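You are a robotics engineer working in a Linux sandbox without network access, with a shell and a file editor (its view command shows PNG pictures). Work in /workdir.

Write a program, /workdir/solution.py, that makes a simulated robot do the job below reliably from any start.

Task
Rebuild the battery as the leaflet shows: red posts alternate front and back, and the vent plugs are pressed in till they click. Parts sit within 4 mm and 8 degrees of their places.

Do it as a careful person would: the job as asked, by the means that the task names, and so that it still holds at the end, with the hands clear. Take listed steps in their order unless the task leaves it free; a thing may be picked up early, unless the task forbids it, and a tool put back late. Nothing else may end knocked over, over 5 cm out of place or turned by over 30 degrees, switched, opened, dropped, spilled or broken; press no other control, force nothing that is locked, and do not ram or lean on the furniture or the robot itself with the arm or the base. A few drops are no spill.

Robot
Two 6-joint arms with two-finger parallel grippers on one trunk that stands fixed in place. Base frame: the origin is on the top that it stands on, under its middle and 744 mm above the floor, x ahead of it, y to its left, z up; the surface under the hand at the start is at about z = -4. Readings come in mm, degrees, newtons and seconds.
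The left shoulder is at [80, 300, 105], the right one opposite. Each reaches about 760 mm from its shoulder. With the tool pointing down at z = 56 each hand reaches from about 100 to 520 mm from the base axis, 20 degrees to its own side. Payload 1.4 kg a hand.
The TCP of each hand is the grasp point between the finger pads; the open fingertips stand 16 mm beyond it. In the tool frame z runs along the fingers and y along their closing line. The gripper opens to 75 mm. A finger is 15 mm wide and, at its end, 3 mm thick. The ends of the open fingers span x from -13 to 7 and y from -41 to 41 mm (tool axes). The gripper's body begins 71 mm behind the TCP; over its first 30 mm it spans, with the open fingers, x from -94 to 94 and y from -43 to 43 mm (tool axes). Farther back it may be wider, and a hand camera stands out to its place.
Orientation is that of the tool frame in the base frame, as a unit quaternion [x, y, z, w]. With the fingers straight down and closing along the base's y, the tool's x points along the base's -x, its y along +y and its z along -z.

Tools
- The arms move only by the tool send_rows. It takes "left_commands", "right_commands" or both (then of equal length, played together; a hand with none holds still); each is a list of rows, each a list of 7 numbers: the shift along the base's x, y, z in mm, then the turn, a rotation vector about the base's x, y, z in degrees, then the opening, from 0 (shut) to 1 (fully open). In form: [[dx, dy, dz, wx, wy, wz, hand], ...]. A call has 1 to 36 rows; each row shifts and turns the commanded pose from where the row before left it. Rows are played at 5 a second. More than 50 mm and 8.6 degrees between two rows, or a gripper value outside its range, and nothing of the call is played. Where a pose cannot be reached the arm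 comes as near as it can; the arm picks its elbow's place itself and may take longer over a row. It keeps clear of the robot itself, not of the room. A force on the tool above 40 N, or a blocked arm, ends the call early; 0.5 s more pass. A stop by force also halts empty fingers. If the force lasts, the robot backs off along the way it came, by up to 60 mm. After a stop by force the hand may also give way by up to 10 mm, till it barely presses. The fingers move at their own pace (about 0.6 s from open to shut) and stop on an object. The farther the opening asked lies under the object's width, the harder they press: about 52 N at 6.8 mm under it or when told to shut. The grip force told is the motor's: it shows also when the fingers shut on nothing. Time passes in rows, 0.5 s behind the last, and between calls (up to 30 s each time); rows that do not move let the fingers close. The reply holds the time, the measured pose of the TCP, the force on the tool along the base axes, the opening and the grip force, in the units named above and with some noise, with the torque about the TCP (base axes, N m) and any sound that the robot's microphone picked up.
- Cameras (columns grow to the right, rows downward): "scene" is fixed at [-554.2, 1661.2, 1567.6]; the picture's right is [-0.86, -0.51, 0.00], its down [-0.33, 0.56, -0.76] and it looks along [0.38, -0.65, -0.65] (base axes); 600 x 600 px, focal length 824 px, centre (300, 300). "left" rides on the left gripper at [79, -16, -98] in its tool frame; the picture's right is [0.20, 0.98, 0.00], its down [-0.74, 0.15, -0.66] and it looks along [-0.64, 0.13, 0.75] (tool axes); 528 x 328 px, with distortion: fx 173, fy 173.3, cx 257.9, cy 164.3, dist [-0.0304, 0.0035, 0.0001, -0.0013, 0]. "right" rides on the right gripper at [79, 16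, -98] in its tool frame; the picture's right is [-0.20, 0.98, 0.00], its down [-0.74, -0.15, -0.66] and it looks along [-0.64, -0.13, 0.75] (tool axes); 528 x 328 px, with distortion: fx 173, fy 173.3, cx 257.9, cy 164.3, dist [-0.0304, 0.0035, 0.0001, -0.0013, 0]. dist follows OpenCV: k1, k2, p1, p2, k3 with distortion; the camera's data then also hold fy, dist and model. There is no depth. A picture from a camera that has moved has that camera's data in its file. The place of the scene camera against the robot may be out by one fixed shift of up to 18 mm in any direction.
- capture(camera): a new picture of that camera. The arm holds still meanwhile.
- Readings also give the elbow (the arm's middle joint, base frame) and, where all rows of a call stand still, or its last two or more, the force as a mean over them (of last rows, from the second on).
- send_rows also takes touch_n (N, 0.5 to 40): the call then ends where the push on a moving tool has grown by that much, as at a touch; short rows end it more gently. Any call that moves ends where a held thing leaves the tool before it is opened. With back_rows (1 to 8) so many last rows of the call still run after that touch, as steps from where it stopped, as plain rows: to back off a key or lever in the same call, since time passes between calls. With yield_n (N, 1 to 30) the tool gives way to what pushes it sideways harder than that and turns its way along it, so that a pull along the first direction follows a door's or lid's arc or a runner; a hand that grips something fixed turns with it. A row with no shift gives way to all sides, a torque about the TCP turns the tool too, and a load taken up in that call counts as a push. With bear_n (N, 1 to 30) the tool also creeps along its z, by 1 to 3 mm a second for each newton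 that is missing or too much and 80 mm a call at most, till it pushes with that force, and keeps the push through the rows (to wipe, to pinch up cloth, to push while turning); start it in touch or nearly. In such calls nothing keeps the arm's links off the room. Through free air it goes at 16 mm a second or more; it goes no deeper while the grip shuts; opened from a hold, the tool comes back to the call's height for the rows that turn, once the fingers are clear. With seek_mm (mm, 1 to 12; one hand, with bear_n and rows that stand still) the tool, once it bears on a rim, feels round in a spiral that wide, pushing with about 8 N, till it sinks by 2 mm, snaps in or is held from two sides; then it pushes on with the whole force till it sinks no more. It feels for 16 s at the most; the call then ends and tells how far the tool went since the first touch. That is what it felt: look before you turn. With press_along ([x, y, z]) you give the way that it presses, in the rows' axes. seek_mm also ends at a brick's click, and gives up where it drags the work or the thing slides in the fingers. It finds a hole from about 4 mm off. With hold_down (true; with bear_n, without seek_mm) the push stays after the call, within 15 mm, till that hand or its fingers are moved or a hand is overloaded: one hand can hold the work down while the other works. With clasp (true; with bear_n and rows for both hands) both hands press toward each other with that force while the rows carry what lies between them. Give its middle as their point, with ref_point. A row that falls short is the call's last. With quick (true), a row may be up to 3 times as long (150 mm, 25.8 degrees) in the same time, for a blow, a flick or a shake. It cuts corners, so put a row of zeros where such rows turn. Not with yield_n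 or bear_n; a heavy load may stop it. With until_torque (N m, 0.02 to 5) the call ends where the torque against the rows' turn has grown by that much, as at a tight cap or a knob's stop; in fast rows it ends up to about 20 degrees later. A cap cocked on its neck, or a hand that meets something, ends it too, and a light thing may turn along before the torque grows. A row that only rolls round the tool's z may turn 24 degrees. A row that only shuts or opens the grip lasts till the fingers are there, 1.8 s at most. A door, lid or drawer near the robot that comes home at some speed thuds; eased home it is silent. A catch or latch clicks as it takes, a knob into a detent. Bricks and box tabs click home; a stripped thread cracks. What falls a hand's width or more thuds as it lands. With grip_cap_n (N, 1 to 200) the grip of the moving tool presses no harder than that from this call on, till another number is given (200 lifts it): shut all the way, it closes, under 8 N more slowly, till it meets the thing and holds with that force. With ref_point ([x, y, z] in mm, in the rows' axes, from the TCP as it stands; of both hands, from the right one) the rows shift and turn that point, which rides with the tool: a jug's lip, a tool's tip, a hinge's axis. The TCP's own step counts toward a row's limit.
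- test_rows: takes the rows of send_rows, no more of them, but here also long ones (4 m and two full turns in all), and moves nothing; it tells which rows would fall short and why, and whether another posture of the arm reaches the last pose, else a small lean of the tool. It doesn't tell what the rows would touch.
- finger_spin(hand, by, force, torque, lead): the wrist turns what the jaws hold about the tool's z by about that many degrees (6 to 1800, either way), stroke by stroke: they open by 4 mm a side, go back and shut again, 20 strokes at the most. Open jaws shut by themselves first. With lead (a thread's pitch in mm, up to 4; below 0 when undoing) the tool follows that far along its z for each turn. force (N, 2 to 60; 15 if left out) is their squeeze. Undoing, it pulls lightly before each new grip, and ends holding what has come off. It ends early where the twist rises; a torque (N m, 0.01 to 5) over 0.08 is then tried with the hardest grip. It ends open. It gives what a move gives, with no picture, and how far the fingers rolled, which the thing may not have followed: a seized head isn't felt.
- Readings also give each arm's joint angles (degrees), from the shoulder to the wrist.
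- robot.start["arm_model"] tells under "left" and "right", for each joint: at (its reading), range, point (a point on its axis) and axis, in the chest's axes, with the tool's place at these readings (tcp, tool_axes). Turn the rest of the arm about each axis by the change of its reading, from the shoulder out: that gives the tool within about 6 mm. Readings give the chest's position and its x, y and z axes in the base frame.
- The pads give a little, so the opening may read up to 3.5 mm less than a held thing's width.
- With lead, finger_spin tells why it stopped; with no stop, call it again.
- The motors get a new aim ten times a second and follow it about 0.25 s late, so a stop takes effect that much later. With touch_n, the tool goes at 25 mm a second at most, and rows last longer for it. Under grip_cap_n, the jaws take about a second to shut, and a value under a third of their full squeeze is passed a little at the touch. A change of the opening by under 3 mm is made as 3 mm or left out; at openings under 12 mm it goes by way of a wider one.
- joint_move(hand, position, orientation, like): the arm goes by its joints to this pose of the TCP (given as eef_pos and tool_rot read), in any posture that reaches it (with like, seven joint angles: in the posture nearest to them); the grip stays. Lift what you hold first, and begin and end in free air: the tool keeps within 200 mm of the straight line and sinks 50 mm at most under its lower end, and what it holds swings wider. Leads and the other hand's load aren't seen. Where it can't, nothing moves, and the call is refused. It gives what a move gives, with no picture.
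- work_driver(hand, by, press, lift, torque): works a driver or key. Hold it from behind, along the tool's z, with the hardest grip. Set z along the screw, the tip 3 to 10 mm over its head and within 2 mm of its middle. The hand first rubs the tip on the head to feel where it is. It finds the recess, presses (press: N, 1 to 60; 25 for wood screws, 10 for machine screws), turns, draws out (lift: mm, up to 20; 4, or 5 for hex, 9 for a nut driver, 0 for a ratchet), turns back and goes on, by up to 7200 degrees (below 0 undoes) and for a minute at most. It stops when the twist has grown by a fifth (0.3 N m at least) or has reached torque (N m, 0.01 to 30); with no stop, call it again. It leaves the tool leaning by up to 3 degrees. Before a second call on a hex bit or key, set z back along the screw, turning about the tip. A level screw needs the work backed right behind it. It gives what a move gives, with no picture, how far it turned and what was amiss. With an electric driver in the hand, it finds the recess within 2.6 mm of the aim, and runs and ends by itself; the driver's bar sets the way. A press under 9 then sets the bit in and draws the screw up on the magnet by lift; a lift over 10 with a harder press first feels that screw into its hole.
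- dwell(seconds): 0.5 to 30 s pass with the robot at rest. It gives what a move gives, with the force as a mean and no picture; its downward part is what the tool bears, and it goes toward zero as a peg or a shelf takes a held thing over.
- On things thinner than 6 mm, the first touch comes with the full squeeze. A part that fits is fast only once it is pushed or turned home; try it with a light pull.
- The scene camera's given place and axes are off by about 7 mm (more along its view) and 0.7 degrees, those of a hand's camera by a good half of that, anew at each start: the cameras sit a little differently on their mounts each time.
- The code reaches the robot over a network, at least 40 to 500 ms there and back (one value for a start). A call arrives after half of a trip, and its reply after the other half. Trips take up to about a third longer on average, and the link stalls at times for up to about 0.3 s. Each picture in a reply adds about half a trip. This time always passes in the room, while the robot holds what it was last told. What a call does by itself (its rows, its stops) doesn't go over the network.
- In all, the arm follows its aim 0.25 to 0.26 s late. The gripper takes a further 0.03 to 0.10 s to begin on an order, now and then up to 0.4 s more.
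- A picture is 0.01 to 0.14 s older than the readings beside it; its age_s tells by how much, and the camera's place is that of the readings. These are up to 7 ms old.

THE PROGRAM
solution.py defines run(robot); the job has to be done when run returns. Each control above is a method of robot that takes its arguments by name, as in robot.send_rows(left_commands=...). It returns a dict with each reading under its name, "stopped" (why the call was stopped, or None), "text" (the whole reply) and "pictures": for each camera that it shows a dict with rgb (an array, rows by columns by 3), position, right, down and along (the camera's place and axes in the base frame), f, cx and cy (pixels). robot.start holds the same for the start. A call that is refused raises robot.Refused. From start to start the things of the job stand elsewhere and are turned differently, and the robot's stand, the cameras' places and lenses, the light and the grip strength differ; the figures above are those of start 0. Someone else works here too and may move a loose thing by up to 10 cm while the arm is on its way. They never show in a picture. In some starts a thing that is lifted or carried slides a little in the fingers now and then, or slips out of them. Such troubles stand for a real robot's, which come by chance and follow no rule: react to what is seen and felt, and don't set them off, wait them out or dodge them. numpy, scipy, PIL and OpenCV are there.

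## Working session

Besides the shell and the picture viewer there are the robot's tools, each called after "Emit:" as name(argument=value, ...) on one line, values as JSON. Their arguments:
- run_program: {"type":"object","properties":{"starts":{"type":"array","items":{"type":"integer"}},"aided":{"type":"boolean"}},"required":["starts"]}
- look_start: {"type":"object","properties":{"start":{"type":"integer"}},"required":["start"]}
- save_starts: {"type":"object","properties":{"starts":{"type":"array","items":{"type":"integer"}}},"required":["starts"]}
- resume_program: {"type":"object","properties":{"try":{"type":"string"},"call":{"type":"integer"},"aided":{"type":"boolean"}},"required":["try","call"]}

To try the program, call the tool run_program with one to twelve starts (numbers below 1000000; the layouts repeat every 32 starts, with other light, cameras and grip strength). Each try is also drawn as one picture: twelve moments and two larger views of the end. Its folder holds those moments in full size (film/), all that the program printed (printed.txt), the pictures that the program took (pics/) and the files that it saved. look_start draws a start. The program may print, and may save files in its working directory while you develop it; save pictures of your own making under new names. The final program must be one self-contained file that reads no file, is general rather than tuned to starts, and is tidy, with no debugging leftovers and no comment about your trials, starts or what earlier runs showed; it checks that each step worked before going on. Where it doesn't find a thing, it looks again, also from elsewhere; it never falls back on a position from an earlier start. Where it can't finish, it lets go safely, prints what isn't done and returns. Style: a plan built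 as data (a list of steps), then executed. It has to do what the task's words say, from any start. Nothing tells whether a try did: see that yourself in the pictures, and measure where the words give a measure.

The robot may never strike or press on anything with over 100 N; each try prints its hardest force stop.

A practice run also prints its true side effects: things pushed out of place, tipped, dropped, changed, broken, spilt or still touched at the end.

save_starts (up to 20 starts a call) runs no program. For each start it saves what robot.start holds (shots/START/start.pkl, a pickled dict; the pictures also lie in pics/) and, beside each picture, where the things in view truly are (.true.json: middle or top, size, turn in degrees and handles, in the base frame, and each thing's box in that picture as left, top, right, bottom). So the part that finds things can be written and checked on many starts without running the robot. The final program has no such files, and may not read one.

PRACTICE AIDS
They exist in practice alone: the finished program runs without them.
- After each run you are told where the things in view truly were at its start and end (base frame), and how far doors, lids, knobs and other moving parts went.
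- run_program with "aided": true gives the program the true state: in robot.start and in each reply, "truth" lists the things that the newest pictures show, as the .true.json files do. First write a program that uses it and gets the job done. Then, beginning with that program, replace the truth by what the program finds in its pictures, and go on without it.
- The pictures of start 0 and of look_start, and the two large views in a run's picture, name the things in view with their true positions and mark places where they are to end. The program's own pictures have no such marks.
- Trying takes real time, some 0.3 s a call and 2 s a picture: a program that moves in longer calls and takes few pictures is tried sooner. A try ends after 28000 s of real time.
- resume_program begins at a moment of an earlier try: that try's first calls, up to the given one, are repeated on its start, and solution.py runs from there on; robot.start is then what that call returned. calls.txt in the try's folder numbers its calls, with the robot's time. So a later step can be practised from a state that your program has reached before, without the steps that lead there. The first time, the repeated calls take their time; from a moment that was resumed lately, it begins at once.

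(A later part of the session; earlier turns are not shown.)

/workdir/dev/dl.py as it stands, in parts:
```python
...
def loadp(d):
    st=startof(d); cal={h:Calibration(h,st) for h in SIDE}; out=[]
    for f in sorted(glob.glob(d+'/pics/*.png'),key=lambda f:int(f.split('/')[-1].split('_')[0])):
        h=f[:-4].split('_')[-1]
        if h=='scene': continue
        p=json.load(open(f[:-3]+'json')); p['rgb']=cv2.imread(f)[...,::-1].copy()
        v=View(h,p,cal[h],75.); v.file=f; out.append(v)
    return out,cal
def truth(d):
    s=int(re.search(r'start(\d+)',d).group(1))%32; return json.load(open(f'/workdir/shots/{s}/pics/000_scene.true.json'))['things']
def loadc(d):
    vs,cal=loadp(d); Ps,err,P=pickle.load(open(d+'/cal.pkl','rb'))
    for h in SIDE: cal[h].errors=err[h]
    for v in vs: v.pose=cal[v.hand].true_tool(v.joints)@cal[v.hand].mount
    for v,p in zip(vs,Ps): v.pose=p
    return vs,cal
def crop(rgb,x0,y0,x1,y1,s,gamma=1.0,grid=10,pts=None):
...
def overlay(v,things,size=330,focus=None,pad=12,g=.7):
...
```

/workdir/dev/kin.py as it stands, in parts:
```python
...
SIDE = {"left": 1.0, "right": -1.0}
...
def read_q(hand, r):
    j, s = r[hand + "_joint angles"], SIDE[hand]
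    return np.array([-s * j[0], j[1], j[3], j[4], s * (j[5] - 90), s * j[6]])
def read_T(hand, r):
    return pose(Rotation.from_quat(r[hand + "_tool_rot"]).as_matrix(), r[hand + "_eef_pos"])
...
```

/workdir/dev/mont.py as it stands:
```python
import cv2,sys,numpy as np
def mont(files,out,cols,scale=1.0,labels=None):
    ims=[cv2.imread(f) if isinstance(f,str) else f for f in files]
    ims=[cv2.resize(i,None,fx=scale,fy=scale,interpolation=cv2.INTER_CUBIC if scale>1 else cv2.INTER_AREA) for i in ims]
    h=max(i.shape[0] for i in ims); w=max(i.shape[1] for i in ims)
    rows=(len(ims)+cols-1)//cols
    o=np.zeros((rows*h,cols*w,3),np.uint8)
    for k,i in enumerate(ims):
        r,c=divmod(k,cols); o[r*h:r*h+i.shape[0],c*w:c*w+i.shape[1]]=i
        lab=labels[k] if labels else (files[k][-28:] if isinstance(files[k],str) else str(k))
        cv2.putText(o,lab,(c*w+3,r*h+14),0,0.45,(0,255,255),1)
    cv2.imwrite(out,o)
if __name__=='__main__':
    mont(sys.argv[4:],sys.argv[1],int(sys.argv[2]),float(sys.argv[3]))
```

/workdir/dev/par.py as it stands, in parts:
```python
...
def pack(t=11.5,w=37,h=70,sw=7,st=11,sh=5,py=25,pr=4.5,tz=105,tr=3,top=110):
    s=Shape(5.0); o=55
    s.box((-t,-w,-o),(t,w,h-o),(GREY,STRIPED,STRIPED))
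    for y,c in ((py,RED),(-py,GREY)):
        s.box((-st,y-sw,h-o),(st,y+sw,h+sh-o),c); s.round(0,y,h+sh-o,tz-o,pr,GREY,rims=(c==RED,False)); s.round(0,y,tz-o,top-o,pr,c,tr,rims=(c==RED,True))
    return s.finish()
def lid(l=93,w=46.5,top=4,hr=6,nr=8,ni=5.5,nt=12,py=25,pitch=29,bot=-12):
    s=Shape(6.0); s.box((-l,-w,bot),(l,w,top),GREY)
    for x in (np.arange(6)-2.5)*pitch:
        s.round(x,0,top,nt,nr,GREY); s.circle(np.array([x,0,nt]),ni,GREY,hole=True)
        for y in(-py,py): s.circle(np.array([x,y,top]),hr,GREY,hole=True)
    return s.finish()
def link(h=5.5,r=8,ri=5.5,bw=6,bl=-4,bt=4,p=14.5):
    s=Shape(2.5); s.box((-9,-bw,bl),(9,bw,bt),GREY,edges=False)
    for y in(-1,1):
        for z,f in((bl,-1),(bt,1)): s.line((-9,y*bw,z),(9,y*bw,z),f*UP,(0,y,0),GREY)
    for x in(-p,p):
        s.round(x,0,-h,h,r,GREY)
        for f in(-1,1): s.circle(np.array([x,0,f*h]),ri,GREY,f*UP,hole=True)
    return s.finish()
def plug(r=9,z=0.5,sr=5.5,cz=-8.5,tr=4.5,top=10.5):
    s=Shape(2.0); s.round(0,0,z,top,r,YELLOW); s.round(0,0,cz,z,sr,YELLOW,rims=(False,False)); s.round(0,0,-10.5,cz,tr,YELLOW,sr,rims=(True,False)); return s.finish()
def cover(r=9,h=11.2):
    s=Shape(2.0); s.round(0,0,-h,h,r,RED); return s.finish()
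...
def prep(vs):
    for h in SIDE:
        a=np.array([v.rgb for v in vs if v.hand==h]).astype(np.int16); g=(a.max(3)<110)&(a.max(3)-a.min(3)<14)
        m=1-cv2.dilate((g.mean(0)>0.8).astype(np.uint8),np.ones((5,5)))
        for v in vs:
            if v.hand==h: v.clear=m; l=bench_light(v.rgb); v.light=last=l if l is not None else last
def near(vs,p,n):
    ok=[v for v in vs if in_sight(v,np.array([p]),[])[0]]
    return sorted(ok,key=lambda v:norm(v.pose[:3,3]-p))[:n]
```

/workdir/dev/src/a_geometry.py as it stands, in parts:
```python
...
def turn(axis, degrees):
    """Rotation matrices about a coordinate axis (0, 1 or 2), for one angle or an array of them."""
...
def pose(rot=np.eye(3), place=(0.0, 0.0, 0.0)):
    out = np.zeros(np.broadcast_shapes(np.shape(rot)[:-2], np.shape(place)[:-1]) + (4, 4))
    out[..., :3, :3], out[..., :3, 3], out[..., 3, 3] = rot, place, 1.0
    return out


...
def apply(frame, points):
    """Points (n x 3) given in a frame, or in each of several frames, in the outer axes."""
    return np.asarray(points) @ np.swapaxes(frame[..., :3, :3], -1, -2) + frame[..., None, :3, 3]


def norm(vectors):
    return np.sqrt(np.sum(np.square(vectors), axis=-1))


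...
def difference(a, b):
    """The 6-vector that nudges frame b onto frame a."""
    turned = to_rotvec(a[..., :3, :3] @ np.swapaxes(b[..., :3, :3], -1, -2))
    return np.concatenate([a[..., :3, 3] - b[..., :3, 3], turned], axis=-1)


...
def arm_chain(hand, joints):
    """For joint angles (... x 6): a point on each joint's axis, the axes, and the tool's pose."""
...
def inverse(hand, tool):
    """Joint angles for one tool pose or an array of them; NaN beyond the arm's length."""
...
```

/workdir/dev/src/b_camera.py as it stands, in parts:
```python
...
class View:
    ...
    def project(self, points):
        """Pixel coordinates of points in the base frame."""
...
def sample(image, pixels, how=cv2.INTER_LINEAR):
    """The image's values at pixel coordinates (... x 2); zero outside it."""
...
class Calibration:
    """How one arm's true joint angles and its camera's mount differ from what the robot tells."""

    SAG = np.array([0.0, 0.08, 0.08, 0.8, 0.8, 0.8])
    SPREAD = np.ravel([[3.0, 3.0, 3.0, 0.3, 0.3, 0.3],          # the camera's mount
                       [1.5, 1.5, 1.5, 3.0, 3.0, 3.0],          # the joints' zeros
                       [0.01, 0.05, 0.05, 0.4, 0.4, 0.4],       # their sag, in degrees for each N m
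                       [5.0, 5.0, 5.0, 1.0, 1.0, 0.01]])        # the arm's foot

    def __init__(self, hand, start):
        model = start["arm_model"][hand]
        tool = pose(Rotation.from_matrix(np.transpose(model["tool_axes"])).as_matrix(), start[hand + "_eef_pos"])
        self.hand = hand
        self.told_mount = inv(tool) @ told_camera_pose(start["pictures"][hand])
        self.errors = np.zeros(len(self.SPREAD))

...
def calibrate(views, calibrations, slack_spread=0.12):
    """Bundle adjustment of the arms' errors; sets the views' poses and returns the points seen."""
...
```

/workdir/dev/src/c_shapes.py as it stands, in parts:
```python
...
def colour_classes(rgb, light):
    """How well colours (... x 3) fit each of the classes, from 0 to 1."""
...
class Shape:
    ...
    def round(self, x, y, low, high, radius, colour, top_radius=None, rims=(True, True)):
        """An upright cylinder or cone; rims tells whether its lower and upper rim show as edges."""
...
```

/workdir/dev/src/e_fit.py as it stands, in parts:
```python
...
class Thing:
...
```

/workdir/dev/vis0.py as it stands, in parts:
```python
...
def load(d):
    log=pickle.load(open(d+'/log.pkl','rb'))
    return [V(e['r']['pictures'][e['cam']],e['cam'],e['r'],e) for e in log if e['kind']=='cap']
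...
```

View /workdir/view/a.png

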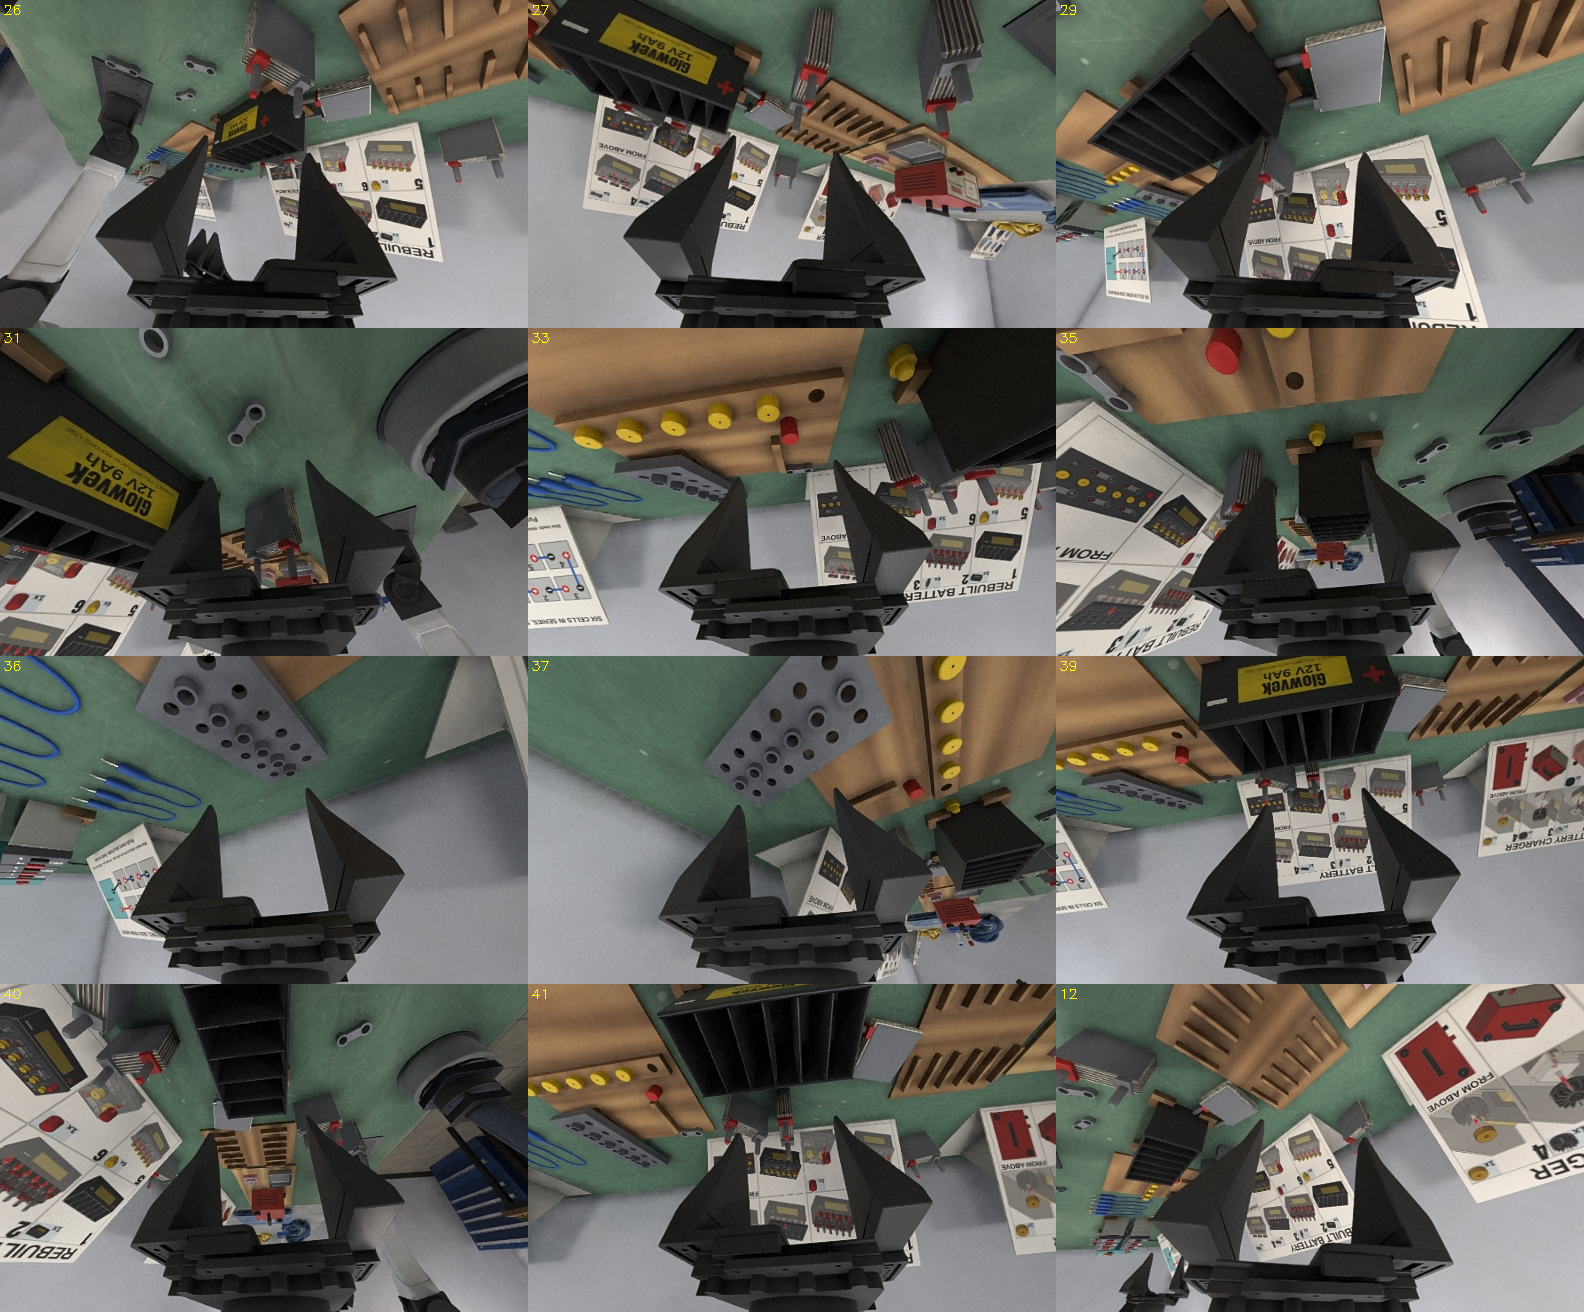

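```bash
cd /workdir/dev && cat > k1.py <<'E'
from dl import *
import kin
for d in ('008_start22','007_start22','006_start2','006_start20','006_start29'):
  L=pickle.load(open(f'/workdir/runs/{d}/log.pkl','rb'))
  for h in SIDE:
    X=[];Y=[]
    for e in L:
        if e['kind']!='rows' or e['hand'] not in(h,'both') or e['r']['stopped']: continue
        r=e['r']; T=kin.read_T(h,r); q=kin.read_q(h,r); qc=inverse(h,e['cmd'][h])
        p,a,t=arm_chain(h,q); F=np.array(r[h+'_wrist_force']);M=np.array(r[h+'_wrist_torque'])
        tau=np.cross(a,t[:3,3]-p)@F/1000+a@M
        X.append(q-qc);Y.append(tau)
    X=np.array(X);Y=np.array(Y)
    if len(X)<10: continue
    k=[np.polyfit(X[:,j],Y[:,j],1) for j in range(6)]
    print(d,h,len(X),'K',np.array(k)[:,0],'off',-np.array(k)[:,1]/np.array(k)[:,0],'res deg',np.array([np.std(Y[:,j]-np.polyval(k[j],X[:,j]))/k[j][0] for j in range(6)]),'dq mean',X.mean(0),'sd',X.std(0))
E
python k1.py; cat ../runs/008_start22/printed.txt | cut -c1-200 | head -70
```

```text
008_start22 left 26 K [ 0.35  0.36  0.57 -0.26  0.19  0.04] off [ 0.17  0.13  0.39 -0.66 -0.15 -0.05] res deg [ 0.55  1.24  1.29 -2.01  0.44  1.13] dq mean [ 0.16  0.17  0.15 -0.07 -0.18 -0.15] sd [0.28 0.59 0.56 0.48 0.45 0.33]
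 left t 2.8 p [399.1 297.6 227.5] dp [ 1.6 -2.4  1.7] dq [-0.2 -0.4  0.2 -0.7 -0.5 -0.4] F [-3.1, 1.3, -3.4] w 14.6 dt 0.8
0.2 [-0.  -0.1  0.4 -0.3 -0.5 -0.4] [-0.3, -0.7, 0.4] 3.6
0.4 [ 0.3 -0.1  0.4 -0.3 -0.4  0. ] [-0.2, -0.1, 1.8] 4.5
0.6 [ 0.5  0.2  0.5 -0.1 -0.1  0.1] [1.6, 0.0, 1.7] 5.3
0.3 [ 0.3  0.2  0.5  0.  -0.1  0.1] [-0.3, -0.5, 0.2] 6.1
0.0 [ 0.4  0.1  0.5 -0.1 -0.3  0.1] [0.7, -0.4, 1.6] 7.0
-0.3 [ 0.2  0.1  0.5 -0.1 -0.3 -0.2] [-1.3, 0.7, -2.4] 7.8
-0.6 [-0.2  0.   0.1 -0.2 -0.3 -0.2] [-1.5, 0.3, -4.1] 8.6
-0.9 [-0.4 -0.1 -0.1 -0.5 -0.8 -0.8] [2.2, -0.1, 0.4] 9.4
-1.2 [-0.9 -0.3 -0.8 -0.6 -0.9 -1.1] [3.0, 0.7, 1.3] 10.3
-1.5 [-1.2 -0.8 -1.2 -0.9 -1.  -1.2] [4.0, 0.7, 2.3] 11.1
-1.8 [-1.4 -1.  -1.3 -1.1 -1.4 -1.5] [0.2, 0.5, -1.4] 11.9
-2.1 [-1.6 -1.2 -2.  -1.3 -1.8 -2. ] [-0.9, -0.2, -1.3] 12.8
-1.8 [-1.7 -1.2 -1.9 -1.3 -1.7 -1.9] [4.7, -0.3, 3.8] 13.6
-1.5 [-1.5 -1.2 -1.7 -1.4 -1.6 -1.8] [3.1, 0.2, 2.8] 14.4
-1.2 [-1.2 -1.2 -1.4 -1.4 -1.5 -1.6] [2.8, -0.2, 2.0] 15.2
-0.9 [-1.  -1.2 -0.8 -1.4 -1.5 -1.4] [4.1, -1.0, 3.7] 16.1
-0.6 [-0.5 -1.1 -0.5 -1.1 -1.4 -1.1] [-1.3, -0.2, -0.7] 16.9
-0.3 [-0.3 -0.8 -0.6 -0.9 -1.  -0.9] [-1.2, -1.3, -0.2] 17.7
0.0 [-0.1 -0.4 -0.4 -0.4 -0.8 -0.4] [0.1, -0.3, 1.7] 18.6
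-2.0 [-1.4 -1.2 -0.8 -1.8 -1.8 -1.8] [-0.8, 1.1, -4.5] 19.4
0.0 [-0.1 -0.8 -0.3 -0.5 -0.6 -0.5] [-2.5, -0.5, -1.0] 20.3
0.0 [-0.1 -0.6 -0.3 -0.4 -0.6 -0.4] [0.0, 0.1, 0.9] 21.1
 left t 25.8 p [137.7 523.5  59.2] dp [-2.3  3.5 -0.8] dq [ 0.8  1.3 -1.   0.3  0.  -0.3] F [1.1, 2.4, 0.4] w 14.6 dt 1.2
STOP stopped in row 18 (left hand): the force on the tool changed by as much as was asked; the commanded pose now lies on the row's line, as far along as the tool got
 left t 30.0 p [138.6 520.1  15.6] dp [-1.4  0.1 20.6] dq [ 0.3 -2.6 -2.8  5.3  0.  -0.3] F [-0.8, -0.1, -0.5] w 14.6 dt 2.5
['clock: 30.0', 'left_eef_pos: [138.6, 520.1, 15.6]', 'left_tool_rot: [-0.571, 0.816, 0.05, 0.072]', 'left_wrist_force: [-0.8, -0.1, -0.5]', 'left_wrist_torque: [0.0, -0.02, -0.04]', 'left_grip_width:
[0, 0, 0, 0, 0, 0, 0.2] 2 {} 31.1 [138.5, 520.2, 15.6] [-0.4, -1.5, -0.6] None ['left_mean force', 'right_mean force', "left joints allow a turn about the tool's z of"]
[0, 0, -3, 0, 0, 0, 0.2] 1 {} 31.9 [139.2, 520.8, 15.4] [-1.2, -0.7, 1.0] None ["left joints allow a turn about the tool's z of"]
[0, 0, -3, 0, 0, 0, 0.2] 1 {} 32.7 [139.1, 520.9, 15.2] [-0.9, 0.1, 4.7] None ["left joints allow a turn about the tool's z of"]
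[0, 0, -3, 0, 0, 0, 0.2] 1 {} 33.5 [139.1, 520.9, 15.2] [-0.1, -0.5, 7.1] None ["left joints allow a turn about the tool's z of"]
[0, 0, -3, 0, 0, 0, 0.2] 1 {} 34.4 [139.0, 521.0, 15.0] [-0.6, -1.5, 9.9] None ["left joints allow a turn about the tool's z of"]
[0, 0, -3, 0, 0, 0, 0.2] 1 {} 35.2 [139.0, 521.0, 14.9] [-1.3, -1.5, 13.6] None ["left joints allow a turn about the tool's z of"]
[0, 0, 20, 0, 0, 0, 0.2] 2 {} 36.2 [138.0, 518.9, 36.8] [-0.4, -0.8, -2.8] None ["left joints allow a turn about the tool's z of"]
[0, 0, -5, 0, 0, 0, 0.2] 4 {} 37.6 [139.3, 521.1, 24.5] [0.0, 1.9, 1.1] None ["left joints allow a turn about the tool's z of"]
[0, 0, 0, 0, 0, 0, 0.2] 6 {'bear_n': 15, 'press_along': [0, 0, -1]} 39.5 [139.1, 521.3, 14.8] [-0.6, -2.0, 15.1] None ['left_mean force', 'right_mean force', "left joints allow a turn about the tool's
: [195.9, -299.0, 342.2]
left joints allow a turn about the tool's z of: [120.0, -120.0]
chest position: [0.0, 0.0, 104.8]
chest axes: [[1.0, 0.0, 0.0001], [0.0, 1.0, 0.0003], [-0.0001, -0.0003, 1.0]]
[0, 0, 0, 0, 0, 0, 0.2] 2 {} 40.5 [139.1, 521.3, 14.8] [-1.3, -2.3, 14.8] None ['left_mean force', 'right_mean force', "left joints allow a turn about the tool's z of"]
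[0, 0, 20, 0, 0, 0, 0.2] 2 {} 41.5 [137.6, 517.6, 34.4] [1.5, -0.2, -3.4] None ["left joints allow a turn about the tool's z of"]
[0, 0, -8, 0, 0, 0, 0.2] 4 {} 43.0 [139.3, 521.6, 15.2] [0.1, -1.2, 9.7] None ["left joints allow a turn about the tool's z of"]
[0, 0, 0, 0, 0, 0, 0.2] 3 {'bear_n': 10, 'press_along': [0, 0, -1], 'seek_mm': 3} 59.8 [139.7, 521.8, 15.0] [-0.2, 0.6, 12.1] None ['left_mean force', 'right_mean force', "left joints allow a turn abo
['clock: 59.8', 'left_eef_pos: [139.7, 521.8, 15.0]', 'left_tool_rot: [-0.571, 0.816, 0.053, 0.072]', 'left_wrist_force: [-0.2, 0.6, 12.1]', 'left_mean force: [-0.29, -1.86, 10.62]', 'left_wrist_torqu
[0, 0, 20, 0, 0, 0, 0.2] 2 {} 60.8 [138.2, 517.8, 37.5] [0.8, -0.1, -3.0] None ["left joints allow a turn about the tool's z of"]
16.5 17.4 62.1
18.75 17.4 63.0
22.5 22.6 64.0
11.25 11.5 65.0
7.5 7.0 66.0Traceback (most recent call last):
  File "/workdir/dev/k1.py", line 4, in <module>
    L=pickle.load(open(f'/workdir/runs/{d}/log.pkl','rb'))
                  ~~~~^^^^^^^^^^^^^^^^^^^^^^^^^^^^^^^^^^^
FileNotFoundError: [Errno 2] No such file or directory: '/workdir/runs/007_start22/log.pkl'
```

```bash
cd /workdir/dev && cat e2.py; cat > k2.py <<'E'
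from par import *
ims=[]
for d in ('006_start2','006_start20','006_start29','007_start22'):
    vs,cal=loadc('/workdir/runs/'+d)
    if '007' in d: vs=vs[:42]
    for h in SIDE:
        w=[v for v in vs if v.hand==h]
        m=np.mean([v.rgb for v in w],0).astype(np.uint8)
        v=w[0]; v.pose=cal[h].mount
        P=np.array([[x,y*37.5,z] for y in(-1,1) for x,z in[(6,12),(0,16),(-5.5,14.5)]+[(6+7*t,12-72*t) for t in np.linspace(0,1,8)]+[(-5.5-41.5*t,14.5-59.5*t) for t in np.linspace(0,1,8)]])
        ims.append(crop(m,170,120,360,220,4,.7,0,v.project(P)))
        print(d,h,cal[h].errors[:6])
mont(ims,'/workdir/view/a.png',2)
E
python k2.py
```

```text
def run(robot):
    t0=time.time()
    e=Ex(robot)
    def go(q,cap=True):
        both(e,{h:q for h in SIDE})
        if cap:
            for h in SIDE: e.cap(h)
    go([0,0,70,80,0,0],False)
    for y in (50,25,0,-25,-50,-75): go([y,-25,95,86,25,-110])
    for y in (-60,-40,-20,0,20,40): go([y,15,55,84,25,-110])
    go([40,0,70,80,0,0],False)
    for y in (60,40,20,0,-20,-40): go([y,15,55,84,-25,110])
    for y in (-50,-25,0,25,50,75): go([y,-25,95,86,-25,110])
    for q in ([30,5,82,86,-10,100],[10,15,72,86,10,60],[-20,0,88,86,0,30],[-35,18,70,86,-15,0],[-10,-10,98,86,10,-30],[15,10,78,86,-10,-60],[30,0,88,86,0,-100],[0,5,83,86,0,0]): go(q)
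    e.save(); print('real',time.time()-t0,t0%10000)
006_start2 left [-3.18  1.65  0.69 -0.11 -0.2  -0.  ]
006_start2 right [ 0.12 -0.74 -1.15  0.4   0.48 -0.03]
006_start20 left [-0.99  3.21  0.76  0.01 -0.28 -0.05]
006_start20 right [-2.65 -2.99  1.87 -0.01 -0.53  0.03]
006_start29 left [-3.05  1.65 -0.66  0.24  0.21 -0.03]
006_start29 right [ 5.36 -2.47 -2.56  0.18 -0.23  0.05]
007_start22 left [-2.94  0.8   4.92 -0.16 -0.13 -0.01]
007_start22 right [ 0.67 -0.   -3.06  0.02  0.22  0.  ]
```

View /workdir/view/a.png

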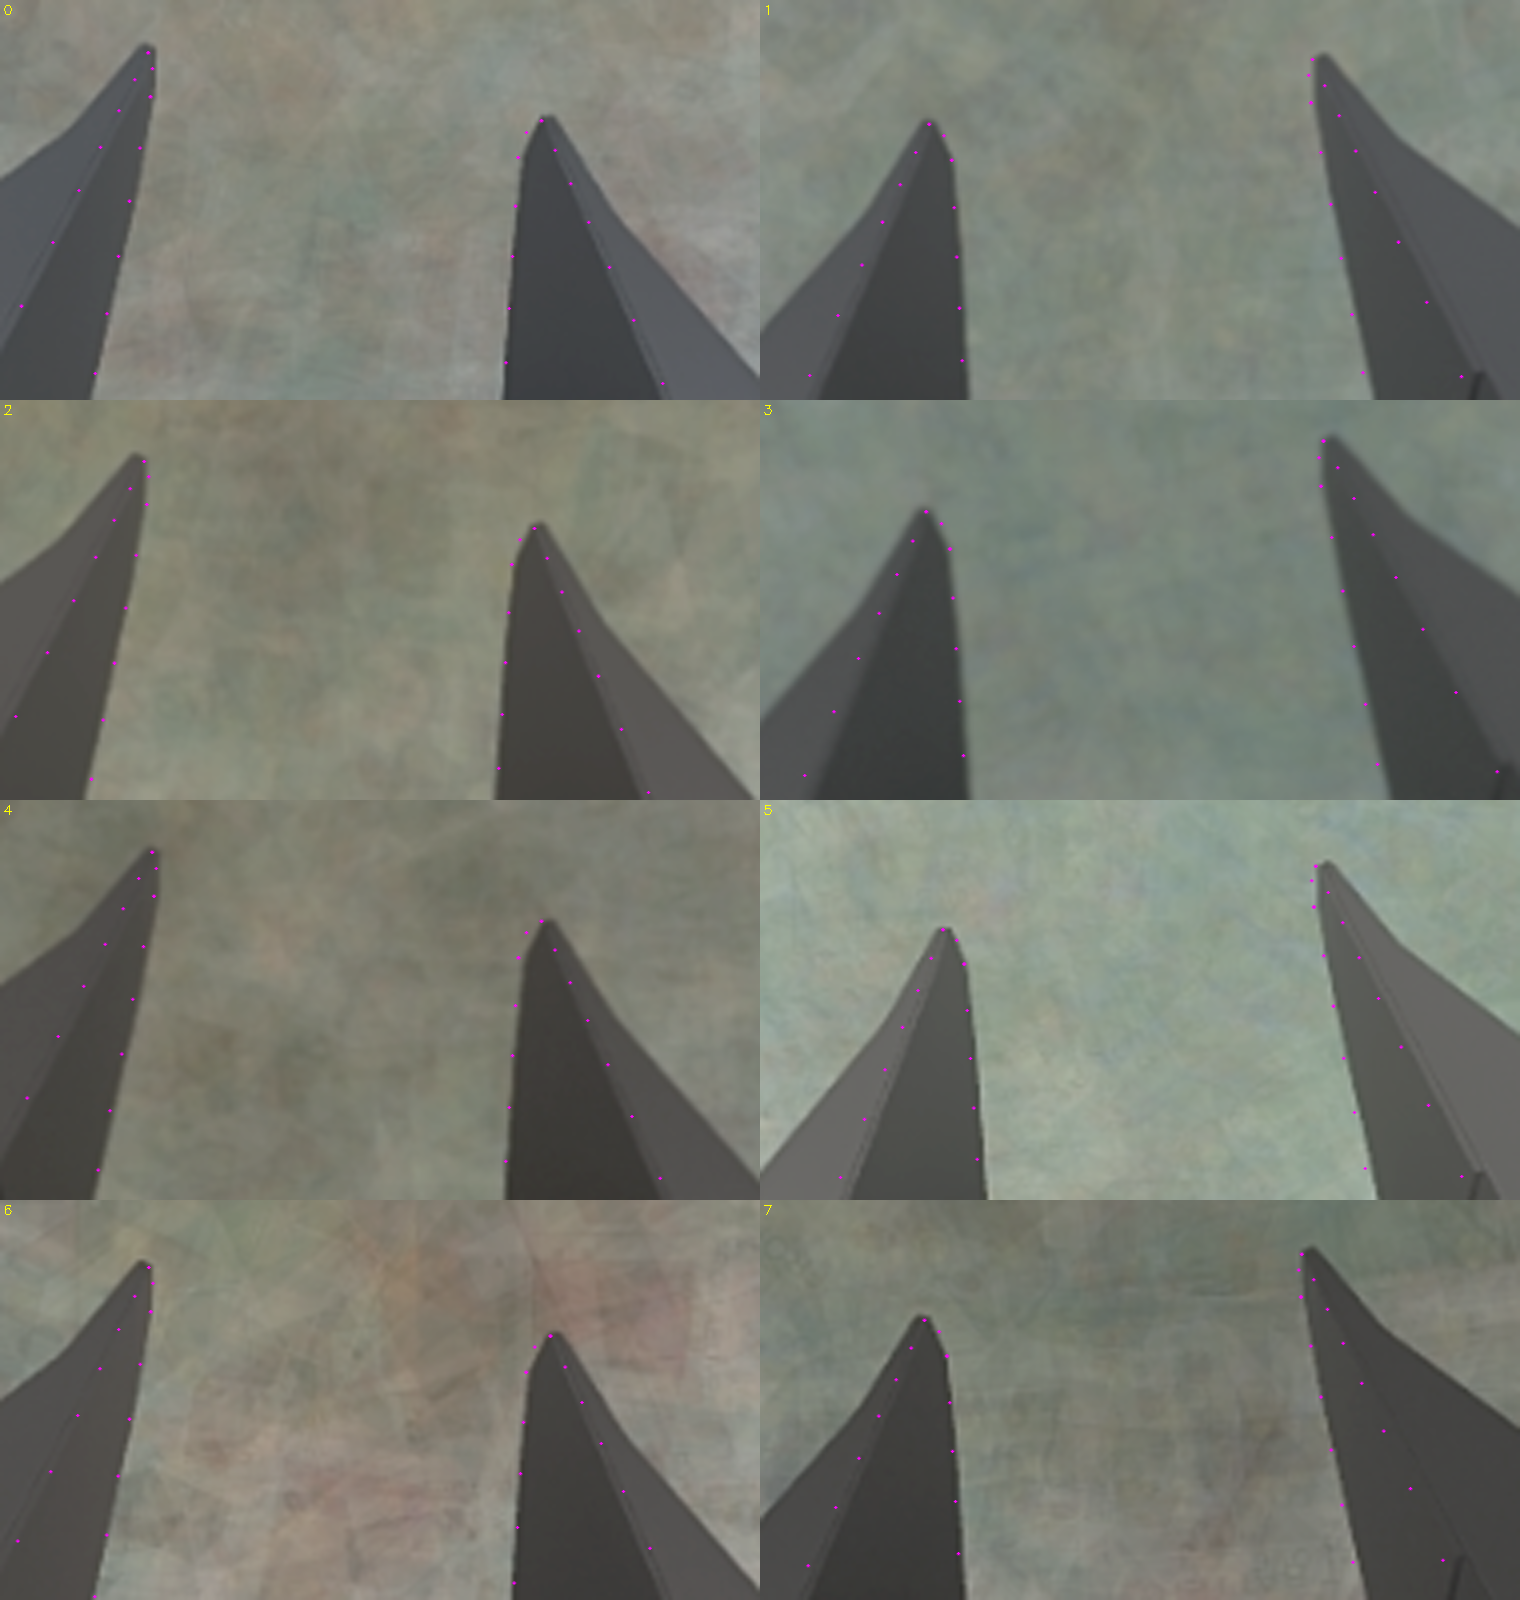

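```bash
cd /workdir/dev && df -h /workdir | tail -1 && python - <<'E'
import re
s=open('src/b_camera.py').read()
s=s.replace("SAG = np.array([0.0, 0.08, 0.08, 0.8, 0.8, 0.8])","SAG = np.array([0.0, 0.045, 0.08, 0.4, 0.9, 0.8])")
s=s.replace("[5.0, 5.0, 5.0, 1.0, 1.0, 0.01]])        # the arm's foot","[15.0, 6.0, 6.0, 1.2, 1.2, 0.01]])       # the arm's foot")
open('src/b_camera.py','w').write(s)
E
cat > k3.py <<'E'
from par import *
for d in ('006_start2','006_start20','006_start29','007_start22'):
    d='/workdir/runs/'+d
    vs,cal=loadp(d)
    if '007' in d: vs=vs[:42]
    prep(vs); P=calibrate(vs,cal)
    SH={'lead plate pack':pack(),'battery lid':lid(),'lead link':link(),'vent plug':plug(),'plus terminal cover':cover()}
    A=[];B=[];N=[]
    for t in truth(d):
        if t['tilt']>0 or t['name'] not in SH: continue
        T=pose(turn(2,t['yaw']+180),t['centre']); w=near(vs,T[:3,3],12)
        f=fit(Thing(SH[t['name']],T),w,[12,8,8,1,1,3]); f=fit(f,w,[3,3,3,1,1,3])
        if f.score>.6: A.append(f.place);B.append(T[:3,3]);N.append(t['name'][-4:])
    A=np.array(A);B=np.array(B); R=Rotation.align_vectors(B-B.mean(0),A-A.mean(0))[0].as_matrix(); G=pose(R,B.mean(0)-R@A.mean(0))
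    print(d,difference(G,np.eye(4)),list(zip(N,(apply(G,A)-B)[:,2].round(1).tolist())))
    P=apply(G,P); g=np.zeros(len(P));n=np.zeros(len(P))
    for v in vs:
        px=v.project(P); ok=(sample(v.clear,px,0)>0)&(norm(P-v.pose[:3,3])<500); g+=ok*colour_classes(sample(v.rgb,px),v.light)[:,GREEN]; n+=ok
    Q=P[(g>0.7*n)&(n>2)]; X=np.column_stack([Q[:,0]-300,Q[:,1],np.ones(len(Q))]); c=np.array([0,0,np.median(Q[:,2])])
    for it in range(20):
        w=1/np.sqrt(1+((Q[:,2]-X@c)/1.5)**2); c=np.linalg.lstsq(X*w[:,None],Q[:,2]*w,rcond=None)[0]
    print(len(P),len(Q),np.degrees(c[:2]),c[2],np.percentile(Q[:,2]-X@c,[10,25,50,75,90]),'truth',sorted(t['foot_top_z'][0] for t in truth(d) if t['tilt']==0)[:3])
    print(cal['left'].errors[6:],cal['right'].errors[6:],sep='\n')
E
python k3.py
```

```text
/dev/vda        252G  1.7G   80G   3% /
/workdir/runs/006_start2 [ -2.06  -3.64 -17.69   0.43  -2.16   0.97] [('pack', -0.5), ('pack', -1.2), ('pack', 0.2), ('pack', 1.5), (' lid', -1.2), ('link', 0.1), ('link', 0.7), ('link', -0.2), ('link', 1.3), ('link', 0.7), ('over', -0.6), ('plug', -0.6), ('plug', -0.2), ('plug', 0.0)]
1744 258 [ 0.36 -0.21] -10.048443252111536 [-1.72 -0.75  0.32  3.39 10.08] truth [-9.0, -9.0, -9.0]
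[-1.24 -0.05 -0.46  2.57  1.61 -2.56  0.    0.    0.    0.    0.16 -0.02 20.19 -1.51  3.91 -0.53  1.   -0.  ]
[-1.01  0.11  0.07 -0.93  0.06  4.61  0.   -0.01  0.   -0.25  0.04 -0.05 -1.61  6.99 14.5  -0.51  0.86 -0.  ]
/workdir/runs/006_start20 [ -9.26  -0.83 -16.37   0.11  -0.99  -0.47] [('pack', -0.1), ('pack', 1.2), ('pack', -0.3), ('pack', -0.1), ('pack', -0.5), ('pack', 0.2), (' lid', -0.5), ('link', -0.3), ('link', -0.2), ('link', 0.2), ('link', 0.6), ('over', 0.3), ('plug', -0.3), ('plug', -0.2), ('plug', -0.1)]
1307 225 [ 0.08 -0.26] -7.068161110839746 [-2.11 -1.02  0.8   4.92 10.82] truth [-9.0, -9.0, -9.0]
[ 0.8   0.51 -0.3   1.14 -1.21 -2.02  0.   -0.01  0.   -0.1   0.03 -0.02 13.8   2.66 11.39 -0.36 -0.13  0.  ]
[ 1.1   0.65 -0.57  6.44 -1.27  2.31  0.   -0.02 -0.01  0.25  0.26 -0.06 38.29  4.6  10.28 -0.68 -0.09  0.  ]
/workdir/runs/006_start29 [ -9.29  -3.81 -11.52   0.29   0.66   0.42] [('pack', 0.5), (' lid', -0.7), ('link', -0.3), ('link', 0.2), ('link', 0.5), ('link', -0.5), ('link', 1.1), ('over', 0.3), ('plug', -0.4), ('plug', -0.3), ('plug', -0.5)]
1518 426 [ 0.11 -0.23] -7.132998019326101 [-1.35 -0.7   0.23  2.13 11.18] truth [-9.0, -9.0, -9.0]
[-0.99  0.23 -0.59  3.33  2.23  0.03  0.   -0.01  0.   -0.14  0.04 -0.02 21.73  0.91  3.88 -0.6  -1.81 -0.  ]
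[-0.52  0.74  0.36  5.18 -0.81  2.15  0.   -0.01 -0.    0.07 -0.08 -0.06 29.08  8.85  9.41 -0.99 -2.43 -0.  ]
/workdir/runs/007_start22 [ 4.7  -0.44 -7.48 -0.17 -1.84 -0.26] [('pack', -0.7), ('pack', 1.8), ('pack', 1.3), ('pack', 0.9), ('pack', -0.2), ('link', 1.1), ('link', -0.6), ('link', -0.2), ('link', -0.1), ('link', -0.6), ('over', -0.5), ('plug', -1.1), ('plug', -1.1)]
619 56 [-0.01 -0.23] -3.6497550283339772 [-1.5  -0.83  0.22  2.41  6.48] truth [-3.0, -3.0, -3.0]
[  0.1    0.41  -0.22  -3.51   0.67   0.26   0.    -0.01  -0.    -0.21   0.09   0.02 -17.16   0.1    4.62  -0.23   0.88   0.  ]
[ 0.18  0.29 -0.88 -0.71 -0.01 -0.23  0.   -0.01 -0.   -0.33 -0.03  0.01 -5.52  0.69  1.31  0.    1.08  0.  ]
```

```bash
cd /workdir/dev && cat > k4.py <<'E'
from par import *
d='/workdir/runs/007_start22'
vs,cal=loadc(d); vs=vs[:42]; prep(vs)
G=pickle.load(open(d+'/cal.pkl','rb'))[2]
ims=[]
tr=truth(d)
for t in tr: print(t['name'],t['centre'],t['yaw'],t['tilt'],t['size'])
t=min(tr,key=lambda t:norm(np.array(t['centre'])-[203,35,55]))
T=inv(G)@pose(turn(2,t['yaw']+180),t['centre'])
f=fit(Thing(pack(),T),[vs[i] for i in(26,27,28)],[3,3,3,1,1,2]); print(f.score)
for i in(26,27,28):
    g=fit(f,[vs[i]],[1,1,1,.3,.3,.5]); ims.append(overlay(vs[i],[g],520,pad=5))
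ims.append(crop(vs[29].rgb,210,5,340,135,4,.7,0)); ims.append(crop(vs[30].rgb,190,0,350,160,3.25,.7,0));ims.append(crop(vs[40].rgb,80,10,190,120,4.7,.7,0))
mont(ims,'/workdir/view/a.png',3)
E
python k4.py
```

```text
lead plate pack [602.0, 149.0, 52.0] 9.0 0 [24.0, 76.0, 110.0]
lead plate pack [354.0, 7.0, 9.0] -74.0 90 [24.0, 76.0, 110.0]
lead plate pack [409.0, -203.0, 52.0] -50.0 0 [24.0, 76.0, 110.0]
lead plate pack [203.0, 35.0, 52.0] -81.0 0 [24.0, 76.0, 110.0]
lead plate pack [428.0, -137.0, 52.0] -97.0 0 [24.0, 76.0, 110.0]
lead plate pack [131.0, 142.0, 52.0] 137.0 0 [24.0, 76.0, 110.0]
battery lid [429.0, -506.0, 20.0] 1.0 7 [186.0, 93.0, 24.0]
lead link [74.0, -551.0, 3.0] -164.0 0 [45.0, 16.0, 11.0]
lead link [152.0, -84.0, 3.0] -161.0 0 [45.0, 16.0, 11.0]
lead link [155.0, -173.0, 3.0] 62.0 0 [45.0, 16.0, 11.0]
lead link [441.0, -339.0, 9.0] -101.0 0 [45.0, 16.0, 11.0]
lead link [58.0, -172.0, 3.0] -171.0 0 [45.0, 16.0, 11.0]
plus terminal cover [339.0, -338.0, 14.0] -2.0 0 [18.0, 18.0, 22.0]
vent plug [298.0, -243.0, 8.0] -16.0 180 [18.0, 18.0, 21.0]
vent plug [299.0, -349.0, 16.0] 84.0 0 [18.0, 18.0, 21.0]
vent plug [295.0, -389.0, 16.0] 84.0 0 [18.0, 18.0, 21.0]
0.6432859897613525
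```

View /workdir/view/a.png

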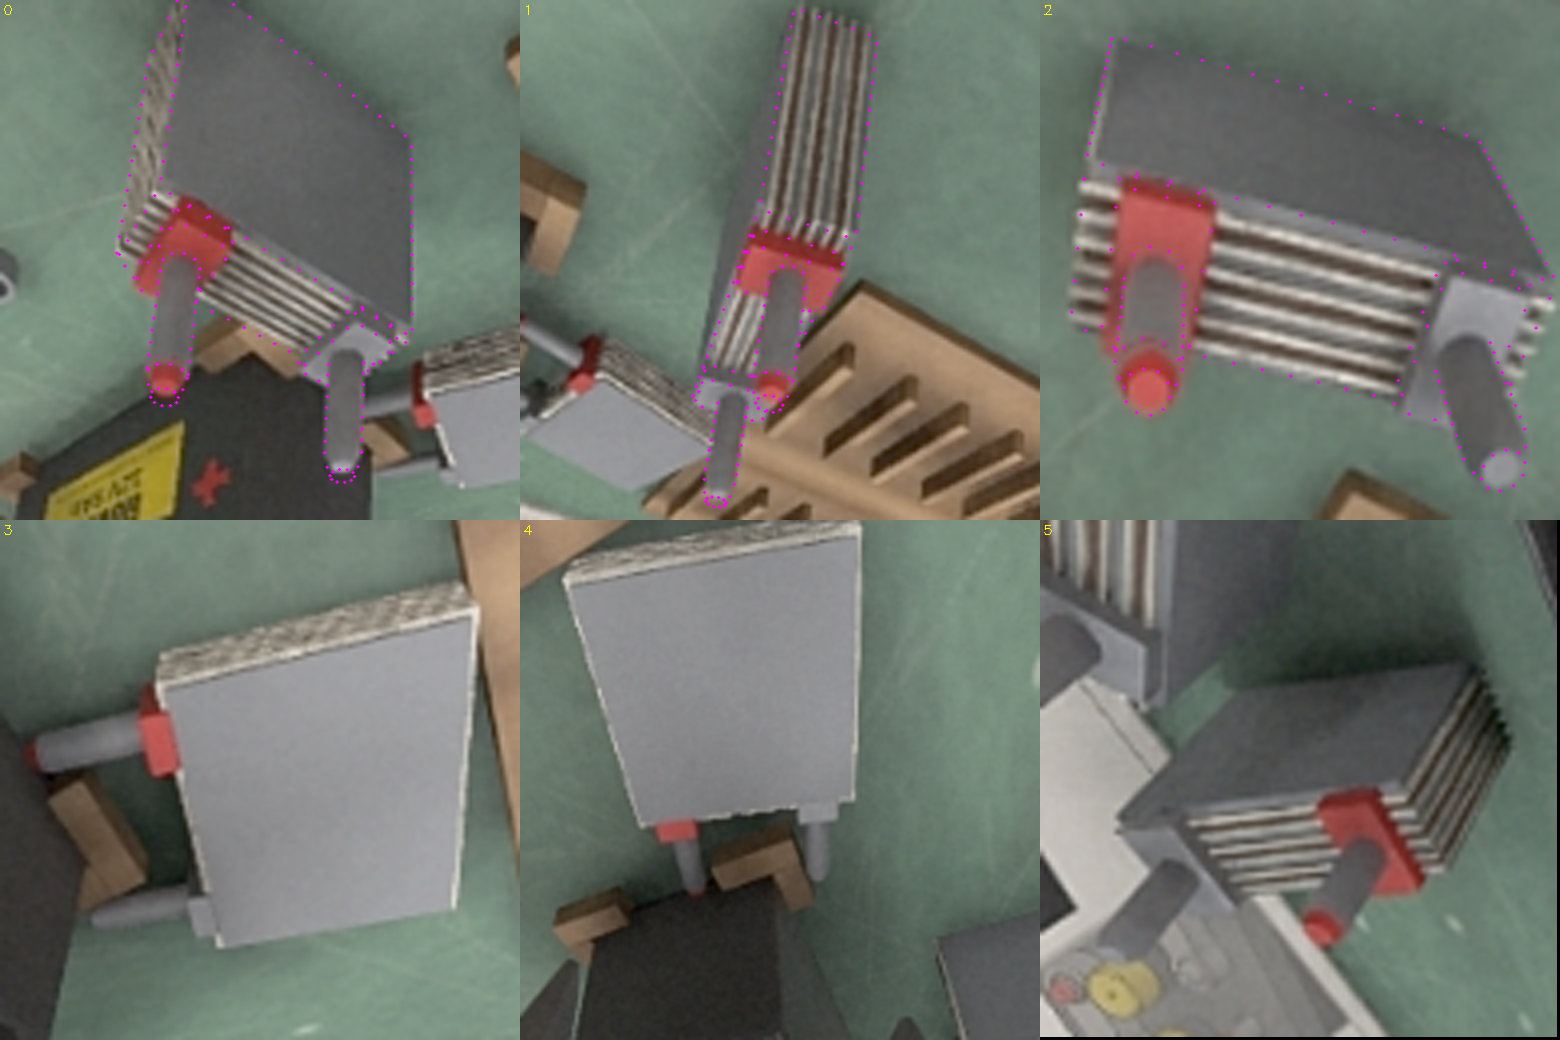

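```bash
cd /workdir/dev && cat > k5.py <<'E'
from par import *
import dl
def mk(mode,cell,thr,n,er):
  def bench_features(view, cell=cell, half=int(430/cell)):
    steps = (np.arange(2 * half, dtype=np.float32) - half) * cell
    x, y = np.meshgrid(view.pose[0, 3] + steps, view.pose[1, 3] + steps)
    pixels = view.project(np.stack([x, y, 0 * x], -1)).astype(np.float32)
    flat = cv2.remap(cv2.cvtColor(view.rgb, cv2.COLOR_RGB2GRAY), pixels, None, cv2.INTER_CUBIC,borderMode=cv2.BORDER_REPLICATE)
    m=view.clear
    if mode: m=m*(colour_classes(cv2.blur(view.rgb,(3,3)),view.light)[...,:2].sum(2)>0.4)
    m=cv2.morphologyEx(m.astype(np.uint8),cv2.MORPH_CLOSE,np.ones((5,5)))
    usable = cv2.erode(cv2.remap(m, pixels, None, cv2.INTER_NEAREST), np.ones((er,er)))
    sift = cv2.SIFT_create(0, contrastThreshold=thr, enable_precise_upscale=True)
    keys = sorted({key.pt: key for key in sift.detect(flat, usable) if key.size < 12}.values(),key=lambda k:-k.response)[:n]
    if len(keys) < 10: return np.zeros((0, 3)), np.zeros((0, 128), np.float32)
    for key in keys: key.angle = 0.0
    keys, descriptors = sift.compute(flat, keys)
    places = (np.array([key.pt for key in keys]) - half) * cell + view.pose[:2, 3]
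    return np.column_stack([places, np.zeros(len(places))]), np.sqrt(descriptors / descriptors.sum(1, keepdims=True))
  return bench_features
SH={'lead plate pack':pack(),'battery lid':lid(),'lead link':link(),'vent plug':plug(),'plus terminal cover':cover()}
for d in ('006_start2','006_start20','006_start29','007_start22'):
  d='/workdir/runs/'+d
  for var in ((0,1.8,.012,1400,9),(1,1.8,.003,1400,7),(1,1.4,.002,2000,9)):
    dl.bench_features=mk(*var)
    vs,cal=loadp(d)
    if '007' in d: vs=vs[:42]
    prep(vs); t0=time.time(); P=calibrate(vs,cal); dt=time.time()-t0; st,miss,vi,H=calibrate.debug
    A=[];B=[];N=[];S=[]
    for t in truth(d):
        if t['tilt']>0 or t['name'] not in SH: continue
        T=pose(turn(2,t['yaw']+180),np.add(t['centre'],[0,0,8])); w=near(vs,T[:3,3],12)
        f=fit(Thing(SH[t['name']],T),w,[12,8,8,1,1,3]); f=fit(f,w,[3,3,3,1,1,3])
        if f.score>.6: A.append(f.place);B.append(T[:3,3]);S.append(f.score)
    A=np.array(A);B=np.array(B); R=Rotation.align_vectors(B-B.mean(0),A-A.mean(0))[0].as_matrix(); G=pose(R,B.mean(0)-R@A.mean(0))
    print(d[-7:],var,'%.1fs'%dt,len(P),len(miss),'miss %.2f'%np.median(miss),len(A),'score %.3f'%np.mean(S),(apply(G,A)-B).std(0),'%.4f'%np.sqrt(A.var(0).sum()/B.var(0).sum()),cal['left'].errors[:3],cal['right'].errors[:3])
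E
python k5.py
```

```text
_start2 (0, 1.8, 0.012, 1400, 9) 11.8s 1813 12387 miss 0.27 14 score 0.747 [0.38 0.55 0.74] 0.9976 [-3.19  1.54  0.6 ] [ 0.04 -0.71 -1.03]
_start2 (1, 1.8, 0.003, 1400, 7) 15.0s 2118 13995 miss 0.30 14 score 0.749 [0.21 0.35 0.71] 1.0009 [-2.78  1.72 -0.48] [ 0.58 -0.58 -1.79]
_start2 (1, 1.4, 0.002, 2000, 9) 28.6s 2753 17346 miss 0.28 14 score 0.750 [0.2  0.31 0.74] 0.9999 [-2.78  1.67 -0.6 ] [ 0.35 -0.55 -1.77]
start20 (0, 1.8, 0.012, 1400, 9) 11.6s 1298 9553 miss 0.30 15 score 0.706 [0.45 0.39 0.41] 0.9994 [-1.05  3.24  0.79] [-2.61 -3.08  1.86]
start20 (1, 1.8, 0.003, 1400, 7) 16.3s 2149 13960 miss 0.28 15 score 0.713 [0.44 0.32 0.36] 1.0003 [-0.81  3.41  0.61] [-2.63 -2.85  2.45]
start20 (1, 1.4, 0.002, 2000, 9) 32.7s 2910 18212 miss 0.27 15 score 0.713 [0.43 0.33 0.42] 1.0005 [-0.84  3.35  0.8 ] [-2.85 -2.53  1.79]
start29 (0, 1.8, 0.012, 1400, 9) 14.9s 1747 11880 miss 0.26 11 score 0.764 [0.43 0.41 0.52] 0.9973 [-2.96  1.51 -0.97] [ 5.16 -2.44 -2.65]
start29 (1, 1.8, 0.003, 1400, 7) 15.8s 2870 19376 miss 0.24 11 score 0.750 [0.3  0.26 0.78] 1.0004 [-2.55  1.89  0.19] [ 5.25 -2.25 -2.64]
start29 (1, 1.4, 0.002, 2000, 9) 31.7s 3976 27584 miss 0.22 11 score 0.752 [0.33 0.19 0.44] 0.9993 [-3.07  1.55 -0.3 ] [ 5.18 -2.22 -2.46]
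start22 (0, 1.8, 0.012, 1400, 9) 6.1s 599 3511 miss 0.24 13 score 0.708 [0.29 0.34 0.9 ] 1.0002 [-2.81  0.84  4.85] [ 0.69  0.07 -3.32]
start22 (1, 1.8, 0.003, 1400, 7) 6.9s 553 3099 miss 0.27 13 score 0.699 [0.5  0.67 0.86] 1.0029 [-2.42  1.08  4.34] [ 0.77  0.03 -2.86]
start22 (1, 1.4, 0.002, 2000, 9) 12.9s 748 4075 miss 0.25 12 score 0.718 [0.46 0.56 0.97] 1.0028 [-2.27  0.85  4.68] [ 0.92 -0.02 -3.6 ]
```

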